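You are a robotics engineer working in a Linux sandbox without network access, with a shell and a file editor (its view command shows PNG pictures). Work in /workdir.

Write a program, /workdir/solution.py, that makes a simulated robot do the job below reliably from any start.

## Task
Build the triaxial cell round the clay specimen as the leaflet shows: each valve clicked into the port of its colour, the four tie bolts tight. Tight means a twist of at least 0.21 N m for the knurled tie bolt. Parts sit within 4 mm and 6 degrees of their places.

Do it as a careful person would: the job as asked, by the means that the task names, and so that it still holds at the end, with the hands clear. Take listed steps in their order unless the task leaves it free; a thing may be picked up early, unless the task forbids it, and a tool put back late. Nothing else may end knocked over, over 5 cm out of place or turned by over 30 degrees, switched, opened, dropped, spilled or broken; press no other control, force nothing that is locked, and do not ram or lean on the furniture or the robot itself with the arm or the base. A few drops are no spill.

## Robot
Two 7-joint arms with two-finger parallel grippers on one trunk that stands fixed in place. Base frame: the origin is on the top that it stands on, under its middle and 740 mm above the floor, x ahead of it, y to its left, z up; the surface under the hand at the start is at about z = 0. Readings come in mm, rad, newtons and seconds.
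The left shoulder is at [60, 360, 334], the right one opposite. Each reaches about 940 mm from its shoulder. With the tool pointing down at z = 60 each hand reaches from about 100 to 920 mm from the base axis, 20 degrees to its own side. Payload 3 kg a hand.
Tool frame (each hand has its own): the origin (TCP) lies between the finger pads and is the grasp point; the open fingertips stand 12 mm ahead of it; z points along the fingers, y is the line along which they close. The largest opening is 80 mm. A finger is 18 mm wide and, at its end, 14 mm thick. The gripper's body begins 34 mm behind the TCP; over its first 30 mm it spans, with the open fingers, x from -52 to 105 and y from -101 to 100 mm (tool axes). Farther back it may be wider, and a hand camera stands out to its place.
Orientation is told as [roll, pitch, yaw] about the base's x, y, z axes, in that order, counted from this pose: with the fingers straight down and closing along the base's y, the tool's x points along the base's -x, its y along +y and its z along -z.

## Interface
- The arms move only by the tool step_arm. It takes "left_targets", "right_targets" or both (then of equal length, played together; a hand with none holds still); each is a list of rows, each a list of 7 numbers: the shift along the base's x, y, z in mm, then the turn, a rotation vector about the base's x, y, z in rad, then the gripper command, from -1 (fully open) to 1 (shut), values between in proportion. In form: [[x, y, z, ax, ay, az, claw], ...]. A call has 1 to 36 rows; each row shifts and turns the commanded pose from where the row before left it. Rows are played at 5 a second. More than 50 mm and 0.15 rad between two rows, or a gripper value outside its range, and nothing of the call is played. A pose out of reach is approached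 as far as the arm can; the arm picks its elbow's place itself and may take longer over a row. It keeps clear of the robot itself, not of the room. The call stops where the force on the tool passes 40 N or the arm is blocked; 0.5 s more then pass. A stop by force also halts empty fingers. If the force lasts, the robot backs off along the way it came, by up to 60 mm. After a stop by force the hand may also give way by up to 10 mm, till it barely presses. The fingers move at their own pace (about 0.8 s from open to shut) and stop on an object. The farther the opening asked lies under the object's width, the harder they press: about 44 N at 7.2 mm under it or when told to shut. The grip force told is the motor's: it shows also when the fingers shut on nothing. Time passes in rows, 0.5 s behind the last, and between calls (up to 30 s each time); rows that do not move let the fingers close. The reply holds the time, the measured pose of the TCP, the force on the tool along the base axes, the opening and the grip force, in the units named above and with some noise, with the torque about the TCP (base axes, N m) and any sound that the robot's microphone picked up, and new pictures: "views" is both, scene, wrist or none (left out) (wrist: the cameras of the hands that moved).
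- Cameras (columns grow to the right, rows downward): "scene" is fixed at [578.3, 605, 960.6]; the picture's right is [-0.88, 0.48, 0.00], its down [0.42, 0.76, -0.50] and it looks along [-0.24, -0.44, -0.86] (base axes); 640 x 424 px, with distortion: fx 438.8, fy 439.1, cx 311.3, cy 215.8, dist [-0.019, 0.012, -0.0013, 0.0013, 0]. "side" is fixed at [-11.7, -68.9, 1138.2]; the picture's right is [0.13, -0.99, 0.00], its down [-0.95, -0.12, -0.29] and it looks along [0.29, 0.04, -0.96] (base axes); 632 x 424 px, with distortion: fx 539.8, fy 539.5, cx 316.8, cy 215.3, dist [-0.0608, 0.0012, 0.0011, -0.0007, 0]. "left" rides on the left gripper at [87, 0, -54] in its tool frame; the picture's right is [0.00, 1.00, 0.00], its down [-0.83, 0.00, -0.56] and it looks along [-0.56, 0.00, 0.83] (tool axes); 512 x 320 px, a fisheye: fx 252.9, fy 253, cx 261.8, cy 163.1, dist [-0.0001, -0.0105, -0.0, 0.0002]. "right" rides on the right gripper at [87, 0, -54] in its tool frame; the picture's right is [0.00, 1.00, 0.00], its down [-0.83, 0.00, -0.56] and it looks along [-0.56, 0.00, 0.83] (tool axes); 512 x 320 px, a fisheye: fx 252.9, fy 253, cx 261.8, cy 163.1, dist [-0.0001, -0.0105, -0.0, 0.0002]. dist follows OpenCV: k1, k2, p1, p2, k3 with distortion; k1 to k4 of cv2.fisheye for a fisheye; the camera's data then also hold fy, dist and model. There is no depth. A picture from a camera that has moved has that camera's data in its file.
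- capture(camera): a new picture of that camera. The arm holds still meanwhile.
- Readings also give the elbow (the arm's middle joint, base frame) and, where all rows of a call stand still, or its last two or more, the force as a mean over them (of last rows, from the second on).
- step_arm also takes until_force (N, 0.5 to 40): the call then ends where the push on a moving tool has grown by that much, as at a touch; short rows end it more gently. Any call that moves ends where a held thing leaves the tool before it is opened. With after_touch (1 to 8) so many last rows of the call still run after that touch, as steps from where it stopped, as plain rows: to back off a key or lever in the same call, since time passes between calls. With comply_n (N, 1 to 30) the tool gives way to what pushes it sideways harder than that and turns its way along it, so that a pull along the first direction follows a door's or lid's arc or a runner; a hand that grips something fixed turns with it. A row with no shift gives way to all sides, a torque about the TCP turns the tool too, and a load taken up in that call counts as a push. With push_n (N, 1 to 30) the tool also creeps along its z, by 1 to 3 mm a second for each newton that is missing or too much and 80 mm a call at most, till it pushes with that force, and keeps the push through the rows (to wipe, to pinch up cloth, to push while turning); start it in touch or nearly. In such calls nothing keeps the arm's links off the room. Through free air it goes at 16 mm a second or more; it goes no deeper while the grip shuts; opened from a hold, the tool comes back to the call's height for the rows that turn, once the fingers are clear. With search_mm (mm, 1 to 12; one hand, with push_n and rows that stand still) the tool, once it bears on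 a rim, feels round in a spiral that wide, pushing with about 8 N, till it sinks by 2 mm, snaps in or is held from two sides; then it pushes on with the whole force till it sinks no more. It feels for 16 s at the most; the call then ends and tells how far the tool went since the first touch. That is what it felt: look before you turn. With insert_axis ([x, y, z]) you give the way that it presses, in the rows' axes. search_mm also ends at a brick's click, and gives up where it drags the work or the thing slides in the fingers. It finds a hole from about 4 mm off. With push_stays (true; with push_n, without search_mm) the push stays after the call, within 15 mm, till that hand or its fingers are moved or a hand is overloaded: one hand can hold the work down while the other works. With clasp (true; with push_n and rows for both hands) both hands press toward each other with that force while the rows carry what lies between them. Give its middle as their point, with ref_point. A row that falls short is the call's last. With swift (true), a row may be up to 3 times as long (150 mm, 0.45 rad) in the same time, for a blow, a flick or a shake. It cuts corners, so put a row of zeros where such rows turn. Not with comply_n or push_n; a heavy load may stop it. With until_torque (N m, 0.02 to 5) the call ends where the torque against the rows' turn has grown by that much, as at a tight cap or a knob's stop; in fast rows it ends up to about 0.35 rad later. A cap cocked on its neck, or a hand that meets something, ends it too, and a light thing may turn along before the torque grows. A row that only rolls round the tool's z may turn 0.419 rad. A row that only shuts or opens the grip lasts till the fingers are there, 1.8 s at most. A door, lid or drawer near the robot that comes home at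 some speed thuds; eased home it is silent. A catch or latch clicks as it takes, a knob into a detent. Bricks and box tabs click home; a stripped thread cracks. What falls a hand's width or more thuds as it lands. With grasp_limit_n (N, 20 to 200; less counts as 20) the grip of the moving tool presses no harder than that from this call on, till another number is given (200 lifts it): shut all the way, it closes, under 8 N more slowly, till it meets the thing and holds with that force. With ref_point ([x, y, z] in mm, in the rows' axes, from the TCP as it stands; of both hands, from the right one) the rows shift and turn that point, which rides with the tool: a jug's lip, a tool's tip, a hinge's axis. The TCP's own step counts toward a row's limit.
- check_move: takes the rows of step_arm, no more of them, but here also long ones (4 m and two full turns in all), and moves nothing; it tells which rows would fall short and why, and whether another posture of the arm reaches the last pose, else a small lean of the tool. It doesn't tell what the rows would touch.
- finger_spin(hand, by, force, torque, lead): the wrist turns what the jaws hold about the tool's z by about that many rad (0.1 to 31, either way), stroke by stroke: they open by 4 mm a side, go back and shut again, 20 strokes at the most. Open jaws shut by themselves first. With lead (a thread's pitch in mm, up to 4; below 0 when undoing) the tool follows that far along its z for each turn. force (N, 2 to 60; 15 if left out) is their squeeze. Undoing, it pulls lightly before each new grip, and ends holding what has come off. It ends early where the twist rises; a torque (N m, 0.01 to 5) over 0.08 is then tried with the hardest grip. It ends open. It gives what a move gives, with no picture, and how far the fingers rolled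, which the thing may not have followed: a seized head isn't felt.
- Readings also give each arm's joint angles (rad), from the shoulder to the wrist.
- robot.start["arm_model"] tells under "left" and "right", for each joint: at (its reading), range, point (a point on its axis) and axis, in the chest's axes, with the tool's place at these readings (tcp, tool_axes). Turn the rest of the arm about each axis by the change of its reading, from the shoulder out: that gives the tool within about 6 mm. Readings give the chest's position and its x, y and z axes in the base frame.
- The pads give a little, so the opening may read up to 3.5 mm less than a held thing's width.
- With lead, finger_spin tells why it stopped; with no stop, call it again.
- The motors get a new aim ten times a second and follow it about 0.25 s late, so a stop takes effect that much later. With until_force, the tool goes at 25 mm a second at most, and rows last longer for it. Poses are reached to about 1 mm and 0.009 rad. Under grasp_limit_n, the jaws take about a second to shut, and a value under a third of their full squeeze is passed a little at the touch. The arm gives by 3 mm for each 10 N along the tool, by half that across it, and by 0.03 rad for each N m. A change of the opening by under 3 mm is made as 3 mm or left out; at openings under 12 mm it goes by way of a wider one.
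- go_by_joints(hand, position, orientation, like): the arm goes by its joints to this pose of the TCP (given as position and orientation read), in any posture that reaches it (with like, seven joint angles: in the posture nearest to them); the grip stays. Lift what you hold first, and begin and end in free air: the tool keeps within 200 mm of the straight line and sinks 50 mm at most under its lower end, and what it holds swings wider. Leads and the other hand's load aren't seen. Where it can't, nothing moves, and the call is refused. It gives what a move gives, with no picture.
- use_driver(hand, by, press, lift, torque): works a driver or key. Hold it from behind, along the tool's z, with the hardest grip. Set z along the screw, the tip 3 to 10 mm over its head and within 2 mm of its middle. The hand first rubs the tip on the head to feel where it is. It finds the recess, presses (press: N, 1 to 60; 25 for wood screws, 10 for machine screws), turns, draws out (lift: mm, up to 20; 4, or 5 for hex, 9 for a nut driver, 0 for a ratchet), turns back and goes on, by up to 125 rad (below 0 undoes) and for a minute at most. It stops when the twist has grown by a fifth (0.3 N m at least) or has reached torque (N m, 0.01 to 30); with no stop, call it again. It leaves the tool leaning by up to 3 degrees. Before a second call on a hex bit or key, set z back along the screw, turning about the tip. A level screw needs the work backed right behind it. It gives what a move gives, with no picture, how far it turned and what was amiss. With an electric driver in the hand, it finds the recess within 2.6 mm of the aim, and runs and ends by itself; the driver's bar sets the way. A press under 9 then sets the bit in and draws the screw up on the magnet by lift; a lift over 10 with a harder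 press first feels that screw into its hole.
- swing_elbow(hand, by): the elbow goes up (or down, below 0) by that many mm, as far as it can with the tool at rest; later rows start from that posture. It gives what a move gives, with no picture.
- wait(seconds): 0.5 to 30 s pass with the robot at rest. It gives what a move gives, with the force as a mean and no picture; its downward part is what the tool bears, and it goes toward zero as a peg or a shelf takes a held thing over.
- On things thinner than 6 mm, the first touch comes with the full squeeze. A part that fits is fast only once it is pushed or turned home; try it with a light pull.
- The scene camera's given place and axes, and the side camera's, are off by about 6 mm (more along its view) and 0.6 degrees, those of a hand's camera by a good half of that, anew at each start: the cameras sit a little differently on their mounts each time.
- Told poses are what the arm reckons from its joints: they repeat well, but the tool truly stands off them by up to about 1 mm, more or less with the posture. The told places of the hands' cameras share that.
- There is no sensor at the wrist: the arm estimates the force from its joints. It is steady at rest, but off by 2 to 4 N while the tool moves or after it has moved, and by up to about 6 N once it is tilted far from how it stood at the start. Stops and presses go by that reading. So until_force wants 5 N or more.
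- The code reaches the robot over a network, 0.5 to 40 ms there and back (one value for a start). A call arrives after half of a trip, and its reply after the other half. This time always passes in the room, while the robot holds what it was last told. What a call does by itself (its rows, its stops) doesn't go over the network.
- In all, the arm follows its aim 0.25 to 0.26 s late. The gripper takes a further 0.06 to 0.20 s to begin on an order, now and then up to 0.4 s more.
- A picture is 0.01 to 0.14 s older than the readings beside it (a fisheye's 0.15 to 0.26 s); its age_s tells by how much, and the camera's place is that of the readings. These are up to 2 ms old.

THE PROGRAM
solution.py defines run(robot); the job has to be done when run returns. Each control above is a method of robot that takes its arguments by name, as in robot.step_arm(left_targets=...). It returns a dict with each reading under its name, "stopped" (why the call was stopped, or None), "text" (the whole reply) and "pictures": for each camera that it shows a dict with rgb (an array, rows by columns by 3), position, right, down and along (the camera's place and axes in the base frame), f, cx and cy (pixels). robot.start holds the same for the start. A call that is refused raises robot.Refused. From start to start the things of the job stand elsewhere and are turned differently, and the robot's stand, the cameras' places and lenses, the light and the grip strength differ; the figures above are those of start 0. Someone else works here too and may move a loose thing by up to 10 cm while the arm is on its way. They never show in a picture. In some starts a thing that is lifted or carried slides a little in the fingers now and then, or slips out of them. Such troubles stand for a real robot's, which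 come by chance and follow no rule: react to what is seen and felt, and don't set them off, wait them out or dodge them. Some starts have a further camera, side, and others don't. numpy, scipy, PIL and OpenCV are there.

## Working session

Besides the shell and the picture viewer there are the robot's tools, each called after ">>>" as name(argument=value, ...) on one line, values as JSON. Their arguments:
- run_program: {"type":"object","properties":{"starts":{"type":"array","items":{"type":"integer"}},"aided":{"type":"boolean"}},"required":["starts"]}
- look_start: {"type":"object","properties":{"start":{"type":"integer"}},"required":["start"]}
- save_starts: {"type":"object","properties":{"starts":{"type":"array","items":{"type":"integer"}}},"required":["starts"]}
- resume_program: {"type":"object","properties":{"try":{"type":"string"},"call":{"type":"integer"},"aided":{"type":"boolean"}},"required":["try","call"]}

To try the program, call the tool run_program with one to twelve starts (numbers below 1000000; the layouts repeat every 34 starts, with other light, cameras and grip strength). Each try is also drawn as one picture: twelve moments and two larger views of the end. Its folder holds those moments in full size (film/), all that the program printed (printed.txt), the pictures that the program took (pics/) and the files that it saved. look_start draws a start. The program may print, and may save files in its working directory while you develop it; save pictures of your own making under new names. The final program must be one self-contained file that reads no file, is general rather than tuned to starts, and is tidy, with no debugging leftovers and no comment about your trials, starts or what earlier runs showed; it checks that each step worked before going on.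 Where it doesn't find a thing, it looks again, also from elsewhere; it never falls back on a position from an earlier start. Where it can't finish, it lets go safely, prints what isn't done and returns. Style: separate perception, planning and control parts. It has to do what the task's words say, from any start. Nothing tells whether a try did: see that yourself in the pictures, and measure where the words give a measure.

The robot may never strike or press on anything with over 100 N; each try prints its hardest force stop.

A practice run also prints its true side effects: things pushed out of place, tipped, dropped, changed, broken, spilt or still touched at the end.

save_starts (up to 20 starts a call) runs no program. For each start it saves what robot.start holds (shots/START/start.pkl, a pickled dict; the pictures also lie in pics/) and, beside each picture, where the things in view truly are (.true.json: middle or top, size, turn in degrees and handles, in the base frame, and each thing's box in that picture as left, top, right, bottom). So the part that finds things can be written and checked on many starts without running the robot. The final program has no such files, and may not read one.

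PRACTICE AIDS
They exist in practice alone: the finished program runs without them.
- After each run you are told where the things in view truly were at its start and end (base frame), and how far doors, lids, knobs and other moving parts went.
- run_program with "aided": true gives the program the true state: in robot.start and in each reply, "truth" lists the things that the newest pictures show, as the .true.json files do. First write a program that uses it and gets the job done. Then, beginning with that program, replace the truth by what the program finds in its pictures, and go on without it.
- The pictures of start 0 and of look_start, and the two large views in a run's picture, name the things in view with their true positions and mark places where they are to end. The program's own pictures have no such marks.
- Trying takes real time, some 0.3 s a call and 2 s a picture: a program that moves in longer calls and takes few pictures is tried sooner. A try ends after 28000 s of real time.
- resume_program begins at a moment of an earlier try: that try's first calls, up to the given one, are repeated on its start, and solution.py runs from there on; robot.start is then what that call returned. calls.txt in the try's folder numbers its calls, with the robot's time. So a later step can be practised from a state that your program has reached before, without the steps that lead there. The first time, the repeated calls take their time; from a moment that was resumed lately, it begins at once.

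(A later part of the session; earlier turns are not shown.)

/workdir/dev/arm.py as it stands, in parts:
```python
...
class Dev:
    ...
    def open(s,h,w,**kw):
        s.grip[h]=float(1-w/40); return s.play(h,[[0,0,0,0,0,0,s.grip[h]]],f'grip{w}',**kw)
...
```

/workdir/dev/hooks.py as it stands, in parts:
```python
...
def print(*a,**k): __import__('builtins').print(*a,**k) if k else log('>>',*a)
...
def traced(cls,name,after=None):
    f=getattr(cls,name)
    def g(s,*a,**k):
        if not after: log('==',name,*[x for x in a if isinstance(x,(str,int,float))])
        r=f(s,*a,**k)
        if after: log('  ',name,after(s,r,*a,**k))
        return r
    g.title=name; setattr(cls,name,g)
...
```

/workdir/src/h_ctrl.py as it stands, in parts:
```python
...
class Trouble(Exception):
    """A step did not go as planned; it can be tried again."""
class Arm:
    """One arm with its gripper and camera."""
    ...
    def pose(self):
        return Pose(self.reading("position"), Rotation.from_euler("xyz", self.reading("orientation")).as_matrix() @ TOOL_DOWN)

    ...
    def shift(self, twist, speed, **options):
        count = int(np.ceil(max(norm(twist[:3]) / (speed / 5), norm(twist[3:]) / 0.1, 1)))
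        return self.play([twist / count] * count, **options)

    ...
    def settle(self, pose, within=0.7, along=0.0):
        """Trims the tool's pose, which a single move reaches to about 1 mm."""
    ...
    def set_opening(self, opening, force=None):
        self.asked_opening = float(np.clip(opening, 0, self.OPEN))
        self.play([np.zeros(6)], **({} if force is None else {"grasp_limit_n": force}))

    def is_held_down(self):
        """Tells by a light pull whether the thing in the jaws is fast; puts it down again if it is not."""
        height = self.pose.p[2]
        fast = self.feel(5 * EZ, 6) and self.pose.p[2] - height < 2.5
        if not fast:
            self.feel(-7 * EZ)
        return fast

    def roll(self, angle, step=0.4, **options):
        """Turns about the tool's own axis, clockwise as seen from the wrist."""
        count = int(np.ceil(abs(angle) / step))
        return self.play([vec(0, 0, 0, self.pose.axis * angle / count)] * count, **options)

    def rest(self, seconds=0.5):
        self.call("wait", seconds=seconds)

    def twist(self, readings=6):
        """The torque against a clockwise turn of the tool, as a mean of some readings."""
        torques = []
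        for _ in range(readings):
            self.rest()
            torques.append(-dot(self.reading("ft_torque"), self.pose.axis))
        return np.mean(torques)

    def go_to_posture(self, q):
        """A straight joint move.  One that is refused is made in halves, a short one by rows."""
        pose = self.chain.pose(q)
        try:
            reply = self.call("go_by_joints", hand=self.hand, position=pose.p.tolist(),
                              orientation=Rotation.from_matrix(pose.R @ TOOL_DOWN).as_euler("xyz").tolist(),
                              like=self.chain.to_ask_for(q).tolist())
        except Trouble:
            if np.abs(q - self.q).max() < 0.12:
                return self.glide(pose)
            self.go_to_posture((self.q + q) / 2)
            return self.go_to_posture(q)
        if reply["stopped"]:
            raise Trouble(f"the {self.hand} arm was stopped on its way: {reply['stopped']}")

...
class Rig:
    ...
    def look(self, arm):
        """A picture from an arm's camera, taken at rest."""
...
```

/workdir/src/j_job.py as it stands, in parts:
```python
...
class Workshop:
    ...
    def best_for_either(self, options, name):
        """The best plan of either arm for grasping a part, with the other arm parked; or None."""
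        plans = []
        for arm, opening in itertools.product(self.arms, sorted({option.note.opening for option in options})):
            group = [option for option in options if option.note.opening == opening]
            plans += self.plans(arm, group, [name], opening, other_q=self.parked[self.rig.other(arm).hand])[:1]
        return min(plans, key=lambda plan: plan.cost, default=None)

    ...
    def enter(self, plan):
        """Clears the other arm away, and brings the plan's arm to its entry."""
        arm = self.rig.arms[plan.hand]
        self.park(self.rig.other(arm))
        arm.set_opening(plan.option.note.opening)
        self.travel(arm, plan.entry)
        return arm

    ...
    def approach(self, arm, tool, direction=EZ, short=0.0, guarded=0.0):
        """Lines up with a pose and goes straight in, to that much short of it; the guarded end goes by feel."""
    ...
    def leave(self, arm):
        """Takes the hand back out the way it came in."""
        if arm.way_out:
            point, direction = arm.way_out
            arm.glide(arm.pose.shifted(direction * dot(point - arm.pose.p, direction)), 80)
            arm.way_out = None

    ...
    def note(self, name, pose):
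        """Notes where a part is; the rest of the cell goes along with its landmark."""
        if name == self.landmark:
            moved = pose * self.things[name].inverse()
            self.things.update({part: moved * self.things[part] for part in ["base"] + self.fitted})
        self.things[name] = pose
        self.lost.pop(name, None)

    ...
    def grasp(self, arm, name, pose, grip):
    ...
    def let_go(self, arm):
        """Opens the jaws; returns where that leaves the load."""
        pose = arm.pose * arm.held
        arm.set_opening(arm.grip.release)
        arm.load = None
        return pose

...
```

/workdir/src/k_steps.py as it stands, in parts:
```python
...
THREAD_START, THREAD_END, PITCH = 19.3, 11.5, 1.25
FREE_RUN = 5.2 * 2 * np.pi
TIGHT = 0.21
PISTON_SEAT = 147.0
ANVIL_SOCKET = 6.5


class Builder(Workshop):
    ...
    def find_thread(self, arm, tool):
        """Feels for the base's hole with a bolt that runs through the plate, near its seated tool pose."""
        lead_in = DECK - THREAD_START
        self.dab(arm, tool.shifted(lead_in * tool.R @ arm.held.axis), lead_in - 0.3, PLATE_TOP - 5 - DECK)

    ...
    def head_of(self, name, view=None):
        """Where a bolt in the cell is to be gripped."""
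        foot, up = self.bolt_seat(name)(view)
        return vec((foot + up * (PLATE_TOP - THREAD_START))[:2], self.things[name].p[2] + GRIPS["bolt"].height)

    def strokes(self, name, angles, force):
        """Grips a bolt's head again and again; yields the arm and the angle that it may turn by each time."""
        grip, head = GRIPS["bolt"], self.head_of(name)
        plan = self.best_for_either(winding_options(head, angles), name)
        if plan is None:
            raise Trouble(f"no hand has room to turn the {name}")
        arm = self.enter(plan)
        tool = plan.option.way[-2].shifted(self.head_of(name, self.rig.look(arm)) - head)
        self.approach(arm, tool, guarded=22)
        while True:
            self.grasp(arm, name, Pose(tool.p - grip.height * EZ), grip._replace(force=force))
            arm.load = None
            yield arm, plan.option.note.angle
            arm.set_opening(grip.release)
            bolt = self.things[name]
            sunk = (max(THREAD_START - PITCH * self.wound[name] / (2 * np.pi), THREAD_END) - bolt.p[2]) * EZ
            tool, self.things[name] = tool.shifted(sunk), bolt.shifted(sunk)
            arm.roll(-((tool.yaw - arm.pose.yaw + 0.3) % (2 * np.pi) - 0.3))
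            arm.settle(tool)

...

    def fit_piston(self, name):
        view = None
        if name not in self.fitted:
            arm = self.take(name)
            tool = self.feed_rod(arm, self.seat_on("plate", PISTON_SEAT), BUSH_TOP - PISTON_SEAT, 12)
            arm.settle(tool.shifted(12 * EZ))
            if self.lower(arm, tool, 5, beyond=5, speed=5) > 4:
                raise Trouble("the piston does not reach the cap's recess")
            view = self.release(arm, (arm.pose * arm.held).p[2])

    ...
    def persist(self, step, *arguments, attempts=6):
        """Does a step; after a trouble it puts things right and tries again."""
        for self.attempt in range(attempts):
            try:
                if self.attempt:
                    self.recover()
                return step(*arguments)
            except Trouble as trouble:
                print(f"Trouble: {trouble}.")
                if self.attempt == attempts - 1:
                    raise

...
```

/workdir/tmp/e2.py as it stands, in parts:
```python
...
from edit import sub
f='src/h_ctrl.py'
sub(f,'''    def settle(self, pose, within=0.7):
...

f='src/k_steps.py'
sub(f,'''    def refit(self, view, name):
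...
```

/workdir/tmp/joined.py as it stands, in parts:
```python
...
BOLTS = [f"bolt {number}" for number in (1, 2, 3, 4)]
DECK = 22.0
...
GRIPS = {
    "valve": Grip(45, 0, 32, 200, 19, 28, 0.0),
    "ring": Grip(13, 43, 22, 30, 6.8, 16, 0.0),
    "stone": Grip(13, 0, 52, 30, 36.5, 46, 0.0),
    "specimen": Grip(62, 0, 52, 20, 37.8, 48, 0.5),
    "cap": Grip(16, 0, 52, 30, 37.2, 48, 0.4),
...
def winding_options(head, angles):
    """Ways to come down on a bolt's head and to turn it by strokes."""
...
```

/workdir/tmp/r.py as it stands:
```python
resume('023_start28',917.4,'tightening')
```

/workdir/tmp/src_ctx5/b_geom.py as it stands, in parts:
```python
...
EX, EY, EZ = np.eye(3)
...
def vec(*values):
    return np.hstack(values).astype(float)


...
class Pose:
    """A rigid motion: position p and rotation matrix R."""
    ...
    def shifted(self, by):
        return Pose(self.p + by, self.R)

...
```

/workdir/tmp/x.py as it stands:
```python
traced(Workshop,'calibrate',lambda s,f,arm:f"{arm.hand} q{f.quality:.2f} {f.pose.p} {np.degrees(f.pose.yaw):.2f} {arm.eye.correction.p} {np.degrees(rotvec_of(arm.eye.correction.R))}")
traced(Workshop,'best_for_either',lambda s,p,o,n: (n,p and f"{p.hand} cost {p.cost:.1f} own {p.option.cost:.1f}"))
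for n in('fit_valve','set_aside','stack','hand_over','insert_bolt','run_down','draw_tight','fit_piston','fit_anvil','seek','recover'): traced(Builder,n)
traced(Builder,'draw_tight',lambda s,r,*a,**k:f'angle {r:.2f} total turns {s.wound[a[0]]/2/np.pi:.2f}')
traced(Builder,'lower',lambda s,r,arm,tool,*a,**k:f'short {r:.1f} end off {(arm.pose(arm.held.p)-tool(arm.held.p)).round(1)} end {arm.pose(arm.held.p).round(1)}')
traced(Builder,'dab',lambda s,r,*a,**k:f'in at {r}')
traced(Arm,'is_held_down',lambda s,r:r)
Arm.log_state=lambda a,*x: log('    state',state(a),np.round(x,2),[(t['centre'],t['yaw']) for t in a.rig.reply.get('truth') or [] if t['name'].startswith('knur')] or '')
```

```bash
cd /workdir; sed -n '266,312p;442,476p' runs/024*/log.txt | sed -E 's/p=\[[^]]*\] //; s/\[[0-9.]+, [0-9.]+, ([0-9.]+)\], /\1, /g; s/ \((left|right) hand\).*//' | cut -c1-170; cat runs/015*/log.txt | grep -E "^(spun|shut| step|spin)" | cut -c1-150 | head -24
```

```text
[1963.2] == draw_tight bolt 3
[1963.2]    best_for_either left cost 3.5 own 1.8
[1963.2]    best_for_either ('bolt 3', 'left cost 3.5 own 1.8')
[1974.8]    around plate #7 q0.80 n227 moved [-0.2  0.9  0. ] err [ 0.3  0.9 -0.2] tilt 0.0/0 yaw -0.1
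[1974.8]    measure refit base #7 q1.00 n60 moved [-0.2 -0.   0. ] err [0.5 0.8 0. ] tilt 0.0/0 yaw -0.6
[1977.3]     step_arm {'until_force': 9} L F=[-1.2, 0.4, -0.6] Tz=0.12 w=37.8 g=0.0 
[1979.1]     step_arm {'grasp_limit_n': 200} L F=[-1.0, -3.2, -1.8] Tz=0.2 w=27.8 g=38.0 
[1989.3]     step_arm {'until_torque': 0.3} L F=[-1.4, -2.2, -1.4] Tz=0.17 w=27.6 g=38.2 
[1995.4]     state L F=[-2.5, -1.3, -1.5] Tz=0.12 w=27.6 g=37.8 [-0.1  1.8] [(107.0, -114.0), (108.0, 115.0), (107.0, -46.0), (108.0, -112.0)]
[1999.0]     step_arm {'grasp_limit_n': 200} L F=[-2.0, -3.4, -2.7] Tz=0.07 w=27.8 g=38.1 
[2003.1]     step_arm {'until_torque': 0.3} L F=[-0.2, 0.1, -1.0] Tz=-0.08 w=27.8 g=38.3 
[2009.2]     state L F=[-0.7, 0.5, -0.9] Tz=-0.02 w=27.8 g=37.8 [-0.27  1.8 ] [(107.0, -114.0), (107.0, 11.0), (107.0, -46.0), (108.0, -112.0)]
[2014.0]     step_arm {'grasp_limit_n': 200} L F=[-1.3, -1.7, 0.9] Tz=0.07 w=27.4 g=38.1 
[2017.8]     step_arm {'until_torque': 0.3} L F=[-1.7, -0.3, -2.4] Tz=0.03 w=27.0 g=37.8 @ 17
[2024.8]     state L F=[-3.6, 4.9, 1.5] Tz=-0.1 w=27.0 g=37.6 [-0.06  1.71] [(107.0, -114.0), (107.0, -83.0), (107.0, -46.0), (108.0, -112.0)]
[2028.9]     step_arm {'grasp_limit_n': 200} L F=[-0.3, -2.2, -1.5] Tz=-0.24 w=27.8 g=37.6 
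[2030.0]     step_arm {'until_torque': 0.3} L F=[-6.7, 4.8, 3.8] Tz=-0.01 w=27.2 g=37.6 @ 3
[2037.1]     state L F=[1.3, -0.1, -1.1] Tz=0.12 w=27.2 g=38.3 [0.13 0.36] [(107.0, -114.0), (107.0, -94.0), (107.0, -46.0), (108.0, -112.0)]
[2041.0]     step_arm {'until_torque': 0.3} L F=[1.4, 13.0, 1.5] Tz=0.34 w=27.6 g=37.5 
[2047.1]     state L F=[2.5, 11.3, -1.1] Tz=0.2 w=27.6 g=37.8 [-0.09  1.8 ] [(107.0, -114.0), (107.0, -95.0), (107.0, -46.0), (108.0, -112.0)]
[2051.6]     step_arm {'grasp_limit_n': 200} L F=[-1.4, -3.0, -1.6] Tz=0.21 w=27.8 g=38.0 
[2052.4]     step_arm {'until_torque': 0.3} L F=[-2.6, 0.6, 2.2] Tz=-0.42 w=27.8 g=37.8 @ 2
[2059.4]     state L F=[-1.2, -1.0, -0.5] Tz=-0.04 w=27.8 g=37.7 [0.01 0.2 ] [(107.0, -114.0), (107.0, -95.0), (107.0, -46.0), (108.0, -112.0)]
[2060.7]     step_arm {'until_torque': 0.3} L F=[-4.3, -0.9, -1.1] Tz=0.17 w=27.4 g=37.6 @ 4
[2067.7]     state L F=[-2.0, 0.2, -0.6] Tz=0.39 w=28.0 g=38.2 [0.08 0.61] [(107.0, -114.0), (107.0, -96.0), (107.0, -46.0), (108.0, -112.0)]
[2068.5]     step_arm {'until_torque': 0.3} L F=[-4.5, 1.2, -0.5] Tz=-0.36 w=28.0 g=38.2 @ 2
[2075.5]     state L F=[-5.0, 4.2, -0.7] Tz=-0.15 w=27.6 g=38.2 [-0.27  0.8 ] [(107.0, -114.0), (107.0, -96.0), (107.0, -46.0), (108.0, -112.0)]
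[2076.3]     step_arm {'until_torque': 0.3} L F=[-1.7, -1.5, 0.2] Tz=-0.31 w=27.2 g=37.9 @ 2
[2083.3]     state L F=[2.4, 0.7, -1.9] Tz=0.25 w=27.8 g=38.3 [-0.17  1.01] [(107.0, -114.0), (107.0, -94.0), (107.0, -46.0), (108.0, -112.0)]
[2084.1]     step_arm {'until_torque': 0.3} L F=[-1.2, 1.4, 0.3] Tz=-0.22 w=27.8 g=37.8 @ 2
[2091.1]     state L F=[-2.8, 2.1, -0.7] Tz=-0.12 w=27.8 g=37.8 [-0.17  1.21] [(107.0, -114.0), (107.0, -94.0), (107.0, -46.0), (108.0, -112.0)]
[2092.3]     step_arm {'until_torque': 0.3} L F=[-1.0, -0.7, -0.8] Tz=-0.02 w=27.2 g=38.4 @ 3
[2099.4]     state L F=[1.3, -0.7, -1.0] Tz=0.38 w=27.8 g=38.5 [0.06 1.59] [(107.0, -114.0), (107.0, -95.0), (107.0, -46.0), (108.0, -112.0)]
[2103.9]     step_arm {'grasp_limit_n': 200} L F=[0.0, -1.3, -2.6] Tz=-0.04 w=27.8 g=37.9 
[2104.8]     step_arm {'until_torque': 0.3} L F=[-0.9, -0.2, -2.9] Tz=-0.25 w=28.0 g=38.2 @ 2
[2111.8]     state L F=[-2.8, -1.5, -1.9] Tz=-0.11 w=27.6 g=37.4 [-0.07  0.22] [(107.0, -114.0), (107.0, -94.0), (107.0, -46.0), (108.0, -112.0)]
[2112.9]     step_arm {'until_torque': 0.3} L F=[3.0, 2.8, -1.0] Tz=-0.05 w=27.2 g=37.5 @ 3
[2119.9]     state L F=[-5.4, 0.8, 1.6] Tz=0.01 w=27.6 g=37.7 [-0.03  0.55] [(107.0, -114.0), (107.0, -95.0), (107.0, -46.0), (108.0, -112.0)]
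[2121.9]     step_arm {'until_torque': 0.3} L F=[-1.3, -2.3, 0.1] Tz=0.07 w=26.8 g=38.2 @ 6
[2128.9]     state L F=[-2.1, -1.9, 0.1] Tz=0.15 w=27.4 g=38.4 [-0.14  1.1 ] [(107.0, -114.0), (107.0, -95.0), (107.0, -46.0), (108.0, -112.0)]
[2129.7]     step_arm {'until_torque': 0.3} L F=[-0.4, -1.9, -2.8] Tz=-0.15 w=27.6 g=38.0 @ 2
[2136.7]     state L F=[-2.1, -0.8, -2.1] Tz=-0.01 w=26.8 g=37.9 [-0.32  1.31] [(107.0, -114.0), (107.0, -94.0), (107.0, -45.0), (108.0, -112.0)]
[2137.7]     step_arm {'until_torque': 0.3} L F=[-1.7, -2.2, -1.6] Tz=0.11 w=26.8 g=38.4 @ 3
[2144.7]     state L F=[-2.7, -0.3, -0.9] Tz=0.19 w=27.4 g=38.1 [-0.09  1.58] [(107.0, -114.0), (107.0, -95.0), (107.0, -45.0), (108.0, -112.0)]
[2148.6]     step_arm {'grasp_limit_n': 200} L F=[-0.9, -2.9, -2.5] Tz=0.1 w=27.8 g=37.5 
[2149.4]     step_arm {'until_torque': 0.3} L F=[0.8, -0.9, 0.7] Tz=-0.15 w=27.8 g=38.3 @ 2
[2156.4]     state L F=[1.2, -1.2, -0.6] Tz=-0.03 w=27.8 g=38.0 [0.02 0.2 ] [(107.0, -114.0), (107.0, -95.0), (107.0, -45.0), (108.0, -112.0)]
[2670.4] == draw_tight bolt 4
[2670.4]    best_for_either right cost 4.0 own 1.8
[2670.4]    best_for_either ('bolt 4', 'right cost 4.0 own 1.8')
[2684.4]    around plate #9 q0.88 n235 moved [ 2.2 -1.8  0. ] err [ 1.1  0.3 -0.2] tilt 0.0/0 yaw 0.2
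[2684.4]    measure refit base #9 q0.00 n0 moved [0. 0. 0.] err [1.6 0.1 0. ] tilt 0.0/0 yaw 0.7
[2688.4]     step_arm {'until_force': 9} R F=[1.7, 0.4, 2.2] Tz=-0.04 w=37.6 g=0.0 
[2689.3]     step_arm {'grasp_limit_n': 200} R F=[2.4, 2.1, 1.6] Tz=0.09 w=27.8 g=37.7 
[2699.5]     step_arm {'until_torque': 0.3} R F=[-0.3, -1.5, 3.2] Tz=-0.03 w=27.6 g=37.8 
[2705.6]     state R F=[-0.6, -3.6, 2.8] Tz=-0.08 w=27.6 g=38.3 [-0.06  1.8 ] [(107.0, -114.0), (107.0, -110.0), (107.0, -45.0), (108.0, 145.0)]
[2709.1]     step_arm {'grasp_limit_n': 200} R F=[0.2, -3.0, 1.5] Tz=-0.14 w=27.8 g=38.1 
[2716.4]     step_arm {'until_torque': 0.3} R F=[2.9, -2.3, 1.1] Tz=-0.01 w=27.8 g=38.1 
[2722.6]     state R F=[1.4, -5.8, 1.9] Tz=0.04 w=27.8 g=37.7 [0.02 1.81] [(107.0, -114.0), (107.0, -110.0), (107.0, -45.0), (108.0, 41.0)]
[2727.3]     step_arm {'grasp_limit_n': 200} R F=[0.8, 4.4, 2.4] Tz=0.09 w=27.4 g=38.2 
[2731.5]     step_arm {'until_torque': 0.3} R F=[-1.5, -1.4, 3.5] Tz=-0.16 w=27.0 g=38.1 @ 18
[2738.5]     state R F=[-0.1, 2.1, 3.2] Tz=-0.04 w=27.0 g=38.1 [0.24 1.87] [(107.0, -114.0), (107.0, -110.0), (107.0, -45.0), (107.0, -63.0)]
[2744.2]     step_arm {'grasp_limit_n': 200} R F=[-0.1, 8.4, 1.4] Tz=0.1 w=27.8 g=37.5 
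[2745.1]     step_arm {'until_torque': 0.3} R F=[-0.7, -6.5, 10.3] Tz=-0.29 w=28.0 g=37.8 @ 2
[2752.1]     state R F=[-1.1, 3.7, 2.2] Tz=-0.22 w=27.6 g=37.9 [-0.04  0.22] [(107.0, -114.0), (107.0, -110.0), (107.0, -45.0), (107.0, -62.0)]
[2753.1]     step_arm {'until_torque': 0.3} R F=[-1.9, -5.7, 10.2] Tz=-0.28 w=27.2 g=38.3 @ 3
[2760.1]     state R F=[4.2, 4.9, 1.8] Tz=0.1 w=27.8 g=37.8 [0.12 0.5 ] [(107.0, -114.0), (107.0, -110.0), (107.0, -45.0), (107.0, -64.0)]
[2760.9]     step_arm {'until_torque': 0.3} R F=[1.2, 4.6, 1.8] Tz=0.07 w=27.8 g=38.2 @ 2
[2767.9]     state R F=[0.7, 3.9, 2.0] Tz=0.13 w=27.8 g=38.0 [0.05 0.7 ] [(107.0, -114.0), (107.0, -110.0), (107.0, -45.0), (107.0, -65.0)]
[2768.7]     step_arm {'until_torque': 0.3} R F=[0.5, -1.9, 5.7] Tz=-0.49 w=27.6 g=38.0 @ 2
[2775.7]     state R F=[2.1, 3.0, 1.5] Tz=0.28 w=27.2 g=38.3 [0.32 0.9 ] [(107.0, -114.0), (107.0, -110.0), (107.0, -45.0), (107.0, -65.0)]
[2778.2]    draw_tight angle 6.38 total turns 6.22
[2778.2] == draw_tight bolt 1
[2778.2]    best_for_either right cost 1.8 own 0.0
[2778.2]    best_for_either ('bolt 1', 'right cost 1.8 own 0.0')
[2783.0]    around plate #10 q0.84 n183 moved [-1.2  0.4  0. ] err [-0.1  0.7 -0.2] tilt 0.0/0 yaw -0.1
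[2783.0]    measure refit base #10 q0.99 n136 moved [-0.3  0.2  0. ] err [0.2 0.8 0. ] tilt 0.0/0 yaw -0.2
[2786.3]     step_arm {'until_force': 9} R F=[0.5, 0.5, 2.8] Tz=-0.01 w=38.2 g=0.0 
[2787.4]     step_arm {'grasp_limit_n': 200} R F=[3.4, 2.5, 4.3] Tz=-0.01 w=27.8 g=38.6 
[2794.8]     step_arm {'until_torque': 0.3} R F=[0.8, 0.6, 2.5] Tz=0.03 w=27.2 g=37.9 @ 3
[2801.8]     state R F=[1.1, -0.3, 1.9] Tz=0.22 w=27.8 g=38.0 [0.39 0.39] [(107.0, -115.0), (107.0, -110.0), (107.0, -45.0), (107.0, -65.0)]
[2803.8]    draw_tight angle 0.39 total turns 6.21
spin t=919.4 p=[209.9, 46.1, 193.0] o=[-0.002, 0.002, 2.405] F=[-0.6, -0.3, -0.4] M=[0.06, -0.05, 0.02] w=44.0 g=0.0 | fingers rolled: 7.243 | strokes
spun yaw 2.405 Tz 0.02 F [-0.6, -0.3, -0.4] [([252.0, 69.0, 22.0], 4.0, 0), ([250.0, 93.0, 184.0], -86.0, 1), ([210.0, 46.0, 107.0], -102.0, 0)]  roll
shut yaw 2.405 Tz 0.06 F [-1.5, -0.7, 2.0] [([252.0, 69.0, 22.0], 4.0, 0), ([250.0, 92.0, 184.0], -86.0, 1), ([210.0, 46.0, 107.0], -102.0, 0)] stops 
 step0 yaw 2.368 Tz -0.02 F [-0.7, -3.7, 2.2] [([252.0, 69.0, 22.0], 4.0, 0), ([250.0, 92.0, 184.0], -86.0, 1), ([210.0, 46.0, 107.0], -104.0, 0)] sto
 step1 yaw 2.328 Tz 0.11 F [0.7, 1.2, 0.1] [([252.0, 69.0, 22.0], 4.0, 0), ([250.0, 92.0, 184.0], -86.0, 1), ([210.0, 46.0, 107.0], -106.0, 0)] stops 
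 step2 yaw 2.293 Tz 0.13 F [-0.2, 0.3, 2.4] [([252.0, 69.0, 22.0], 4.0, 0), ([250.0, 92.0, 184.0], -86.0, 1), ([210.0, 46.0, 107.0], -108.0, 0)] stops
 step3 yaw 2.253 Tz 0.11 F [-2.0, -2.9, 6.5] [([252.0, 69.0, 22.0], 4.0, 0), ([250.0, 92.0, 184.0], -86.0, 1), ([210.0, 46.0, 107.0], -110.0, 0)] stop
 step4 yaw 2.208 Tz 0.23 F [2.4, 3.1, 0.3] [([252.0, 69.0, 22.0], 4.0, 0), ([250.0, 92.0, 184.0], -86.0, 1), ([210.0, 46.0, 107.0], -112.0, 0)] stops 
 step5 yaw 2.171 Tz 0.17 F [2.2, 1.9, 0.2] [([252.0, 69.0, 22.0], 4.0, 0), ([250.0, 92.0, 184.0], -86.0, 1), ([210.0, 46.0, 107.0], -115.0, 0)] stops 
 step6 yaw 2.134 Tz 0.12 F [0.7, -0.6, 3.0] [([252.0, 69.0, 22.0], 4.0, 0), ([250.0, 92.0, 184.0], -86.0, 1), ([210.0, 46.0, 107.0], -117.0, 0)] stops
 step7 yaw 2.094 Tz 0.24 F [0.4, 2.4, 0.3] [([252.0, 69.0, 22.0], 4.0, 0), ([250.0, 92.0, 184.0], -86.0, 1), ([210.0, 46.0, 107.0], -119.0, 0)] stops 
spin t=975.7 p=[292.0, 140.2, 195.2] o=[0.0, -0.007, 1.293] F=[0.2, -1.1, 1.0] M=[0.07, -0.07, -0.06] w=42.8 g=0.0 | fingers rolled: 4.294 | strokes: 
spun yaw 1.293 Tz -0.06 F [0.2, -1.1, 1.0] [([252.0, 69.0, 22.0], 4.0, 0), ([251.0, 93.0, 184.0], -87.0, 0), ([291.0, 140.0, 107.0], -11.0, 0)] d: 4.2
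spin t=1031.1 p=[290.9, 39.1, 194.6] o=[-0.002, -0.004, 1.903] F=[0.6, -0.2, 0.3] M=[0.09, 0.12, -0.09] w=43.2 g=0.0 | fingers rolled: 5.76 | strokes:
spun yaw 1.903 Tz -0.09 F [0.6, -0.2, 0.3] [([247.0, 60.0, 22.0], -1.0, 0), ([247.0, 84.0, 184.0], -92.0, 0)] s rolled: 5.76 | strokes: 5 | stopped: t
shut yaw 1.903 Tz 0.07 F [-4.1, -6.9, 8.5] [([247.0, 60.0, 22.0], -1.0, 0), ([247.0, 84.0, 184.0], -92.0, 0)] stops so far: 2, the hardest at 40 N
 step0 yaw 1.871 Tz 0.1 F [-4.1, -8.1, 9.8] [([247.0, 60.0, 22.0], -1.0, 0), ([247.0, 84.0, 184.0], -92.0, 0)] stops so far: 2, the hardest at 40 N
 step1 yaw 1.829 Tz 0.32 F [4.2, 4.5, 0.2] [([247.0, 60.0, 22.0], -1.0, 0), ([247.0, 84.0, 184.0], -92.0, 0)] stops so far: 2, the hardest at 40 N
 step2 yaw 1.785 Tz 0.28 F [-3.4, -2.7, 5.0] [([247.0, 60.0, 22.0], -1.0, 0), ([247.0, 84.0, 184.0], -92.0, 0)] stops so far: 2, the hardest at 40 N
 step3 yaw 1.752 Tz 0.35 F [-1.9, -3.3, 4.3] [([247.0, 60.0, 22.0], -1.0, 0), ([247.0, 84.0, 184.0], -92.0, 0)] stops so far: 2, the hardest at 40 N
 step4 yaw 1.712 Tz -0.01 F [-3.0, -5.3, 6.2] [([247.0, 60.0, 22.0], -1.0, 0), ([247.0, 84.0, 184.0], -92.0, 0)] stops so far: 2, the hardest at 40 N
 step5 yaw 1.674 Tz -0.01 F [3.1, 1.2, 0.3] [([247.0, 60.0, 22.0], -1.0, 0), ([247.0, 84.0, 184.0], -92.0, 0)] stops so far: 2, the hardest at 40 N
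 step6 yaw 1.633 Tz -0.05 F [1.8, 0.4, 0.0] [([247.0, 60.0, 22.0], -1.0, 0), ([247.0, 84.0, 184.0], -92.0, 0)] stops so far: 2, the hardest at 40 N
 step7 yaw 1.595 Tz 0.02 F [0.5, -1.2, 1.4] [([247.0, 60.0, 22.0], -1.0, 0), ([247.0, 84.0, 184.0], -92.0, 0)] stops so far: 2, the hardest at 40 N
```

```bash
cd /workdir; cat dev/edit.py; cat > tmp/e1.py <<'E'
import sys; sys.path.insert(0,'dev')
from edit import sub
import re
k='src/k_steps.py'; s=open(k).read()
a=s.index('    def strokes(self'); b=s.index('    def fit_piston')
s=s[:a]+'''    def strokes(self, name, angles):
        """Grips a bolt's head again and again; yields the arm and the angle that it may turn by each time."""
        grip, head = GRIPS["bolt"], self.head_of(name)
        plan = self.best_for_either(winding_options(head, angles), name)
        if plan is None:
            raise Trouble(f"no hand has room to turn the {name}")
        arm = self.enter(plan)
        tool = plan.option.way[-2].shifted(self.head_of(name, self.rig.look(arm)) - head)
        self.approach(arm, tool, guarded=22)
        for _ in range(int(1.5 * FREE_RUN / plan.option.note.angle) + 4):
            self.grasp(arm, name, Pose(tool.p - grip.height * EZ), grip)
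            arm.load = None
            yield arm, plan.option.note.angle
            arm.set_opening(grip.release)
            bolt = self.things[name]
            sunk = (max(THREAD_START - PITCH * self.wound[name] / (2 * np.pi), THREAD_END) - bolt.p[2]) * EZ
            tool, self.things[name] = tool.shifted(sunk), bolt.shifted(sunk)
            arm.roll(-arm.rolled_since(tool))
            arm.settle(tool)
        raise Trouble(f"the {name} turns and turns without getting tight")

    def take_hand_off(self, arm):
        arm.set_opening(arm.grip.release)
        self.leave(arm)

    def run_down(self, name):
        """Starts a bolt in its thread, which a light pull proves, and screws it nearly home."""
        for count, (arm, stroke) in enumerate(self.strokes(name, (4.4, 3.2, 2.0))):
            arm.shift(vec(0, 0, -0.7 if self.wound[name] else -1.5, 0, 0, 0), 10)
            turned, resisted = arm.wind(min(stroke, FREE_RUN - self.wound[name]), 0.4)
            if self.wound[name] or arm.is_held_down():
                self.wound[name] += turned
                if resisted or self.wound[name] > FREE_RUN - 0.3:
                    return self.take_hand_off(arm)
            elif count >= 2:
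                arm.load = name
                self.find_thread(arm, arm.pose.shifted((THREAD_START - DECK) * EZ))
                self.let_go(arm)
                raise Trouble(f"the {name} has not caught its thread")

    def draw_tight(self, name):
        """Turns a bolt until it resists, and on until the fingers slip, which takes more than the twist asked for.

        Returns the angle that it turned without resisting.
        """
        before = self.wound[name]
        for arm, stroke in self.strokes(name, (2.0,) if name in self.snug else (3.8, 2.6, 2.0)):
            turned, resisted = arm.wind(stroke - LAST_PULL, 0.12)
            self.wound[name] += turned
            if resisted:
                arm.roll(LAST_PULL, 0.12)
                self.snug.add(name)
                self.take_hand_off(arm)
                return self.wound[name] - before

    def tighten(self):
        """Runs the bolts down and draws them tight crosswise, round by round, until none gives any more."""
        for step in (self.run_down, self.draw_tight):
            for name in BOLTS:
                self.persist(step, name, attempts=4)
        giving = BOLTS
        for _ in range(5):
            giving = [name for name in giving if self.persist(self.draw_tight, name, attempts=4) > LAST_PULL]
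        if giving:
            print("Not proved tight:", ", ".join(giving))

'''+s[b:]
s=s.replace('TIGHT = 0.21\n','LAST_PULL = 0.7\n')
s=s.replace('''                if self.attempt == attempts - 1:
                    raise''','''                if self.attempt == attempts - 1 or self.rig.reply["clock"] > PATIENCE:
                    raise''')
s=s.replace('ANVIL_SOCKET = 6.5\n','ANVIL_SOCKET = 6.5\nPATIENCE = 6000.0\n')
open(k,'w').write(s)
h='src/h_ctrl.py'; s=open(h).read()
a=s.index('    def twist(self'); b=s.index('    def go_to_posture')
s=s[:a]+s[b:]
s=s.replace('''    def rest(self''','''    def rolled_since(self, pose):
        """How far the upright tool has turned clockwise from that pose."""
        return (pose.yaw - self.pose.yaw + 0.3) % (2 * np.pi) - 0.3

    def wind(self, angle, step):
        """Turns what the jaws hold, unless it resists; returns how far it went and whether it did resist."""
        start = self.pose
        stopped = self.roll(angle, step, until_torque=0.3)
        if stopped and "torque" not in stopped:
            raise Trouble(f"the {self.hand} hand was stopped in a turn: {stopped}")
        return self.rolled_since(start), stopped is not None

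    def rest(self''')
open(h,'w').write(s)
E
python3 tmp/e1.py
cat >> dev/hooks.py <<'E'
class Budget(Exception): pass
LIMIT=dict(clock=2900,real=5400); T0=time.time()
_call3=Arm.call
def _call4(s,control,**k):
    if s.rig.reply.get('clock',0)>LIMIT['clock'] or time.time()-T0>LIMIT['real']: raise Budget('out of budget')
    return _call3(s,control,**k)
Arm.call=_call4
E
python3 - <<'E'
s=open('/workdir/tmp/x.py').read()
s=s.replace("Arm.log_state=","traced(Arm,'wind',lambda a,r,*x:f'{r[0]:.2f} {r[1]} '+str([(t['centre'][2],t['yaw']) for t in a.rig.reply.get('truth') or [] if t['name'].startswith('knur')]))\nArm.log_state=")
s=s.replace("traced(Builder,'draw_tight',lambda s,r,*a,**k:f'angle {r:.2f} total turns {s.wound[a[0]]/2/np.pi:.2f}')","traced(Builder,'draw_tight',lambda s,r,*a,**k:f'angle {r:.2f} total turns {s.wound[a[0]]/2/np.pi:.2f} '+str([(t['centre'],t['yaw']) for t in s.rig.reply.get('truth') or [] if t['name'].startswith('knur')]))")
open('/workdir/tmp/x.py','w').write(s)
E
grep -n '"stopped"\|stopped' runs/024*/log.txt | head -3; grep -n "def yaw" -A6 src/b_geom.py; ./build.sh dev/hooks.py tmp/x.py tmp/r.py; grep -n " 917.4" runs/023*/calls.txt
```

```text
def sub(f,a,b,n=1):
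    f='/workdir/'+f; s=open(f).read(); assert s.count(a)>=1,(f,a); assert n==0 or s.count(a)==n,(f,a,s.count(a)); open(f,'w').write(s.replace(a,b))
99:    def yaw(self):
100-        return bearing(self.R[:, 0])
101-
102-
103-def circle(radius, z=0.0, count=12):
104-    return radius * heading(np.linspace(0, 2 * np.pi, count, endpoint=False)) + z * EZ
105-
2493 solution.py
706:706 917.4 s wait
707:707 917.4 s capture
```

>>> resume_program(try="023_start28", call=707, aided=true)

```text
start 28: the program ran to its end; ended at 2085 s after 788 calls; force stops 0; side effects: wj piston is still touched; picture: runs/025_start28/film.png
truly, at the start (base frame, mm): cell base middle [253.0, 69.0, 22.0], turned 4.0 degrees; porous stone middle [336.0, 312.0, 20.0], turned -101.0 degrees; porous stone middle [322.0, 243.0, 20.0], turned -101.0 degrees; clay specimen middle [410.0, 130.0, 38.0], turned 143.0 degrees; specimen top cap middle [446.0, 53.0, 11.0], turned -131.0 degrees; seal ring middle [354.0, 405.0, 20.0], turned -101.0 degrees; clear chamber middle [519.0, 383.0, 70.0], turned 89.0 degrees; top plate middle [448.0, -67.0, 23.0], turned -93.0 degrees; loading piston middle [363.0, -325.0, 64.0], turned -105.0 degrees; piston anvil middle [540.0, -227.0, 11.0], turned -155.0 degrees; red valve middle [152.0, -191.0, 9.0], turned -177.0 degrees; blue valve middle [205.0, -203.0, 9.0], turned -11.0 degrees; green valve middle [491.0, -168.0, 9.0], turned -29.0 degrees; yellow valve middle [472.0, -237.0, 9.0], turned -16.0 degrees; knurled tie bolt middle [411.0, -338.0, 102.0], turned -105.0 degrees; knurled tie bolt middle [460.0, -351.0, 102.0], turned -105.0 degrees
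truly, at the end (base frame, mm): cell base middle [260.0, 73.0, 22.0], turned 6.0 degrees; porous stone middle [255.0, 97.0, 47.0], turned -99.0 degrees; porous stone middle [258.0, 97.0, 130.0], turned -99.0 degrees; clay specimen middle [258.0, 97.0, 88.0], turned 160.0 degrees; specimen top cap middle [256.0, 97.0, 143.0], turned -114.0 degrees; seal ring middle [257.0, 97.0, 25.0], turned -114.0 degrees; clear chamber middle [258.0, 97.0, 97.0], turned 62.0 degrees; top plate middle [258.0, 98.0, 184.0], turned -84.0 degrees; loading piston middle [258.0, 99.0, 224.0], turned -64.0 degrees; piston anvil middle [540.0, -227.0, 11.0], turned -155.0 degrees; red valve middle [211.0, 0.0, 36.0], turned -163.0 degrees; blue valve middle [249.0, 4.0, 35.0], turned 167.0 degrees; green valve middle [287.0, 8.0, 35.0], turned 166.0 degrees; yellow valve middle [325.0, 12.0, 35.0], turned -169.0 degrees; knurled tie bolt middle [219.0, 49.0, 108.0], turned 137.0 degrees; knurled tie bolt middle [306.0, 58.0, 107.0], turned -22.0 degrees
```

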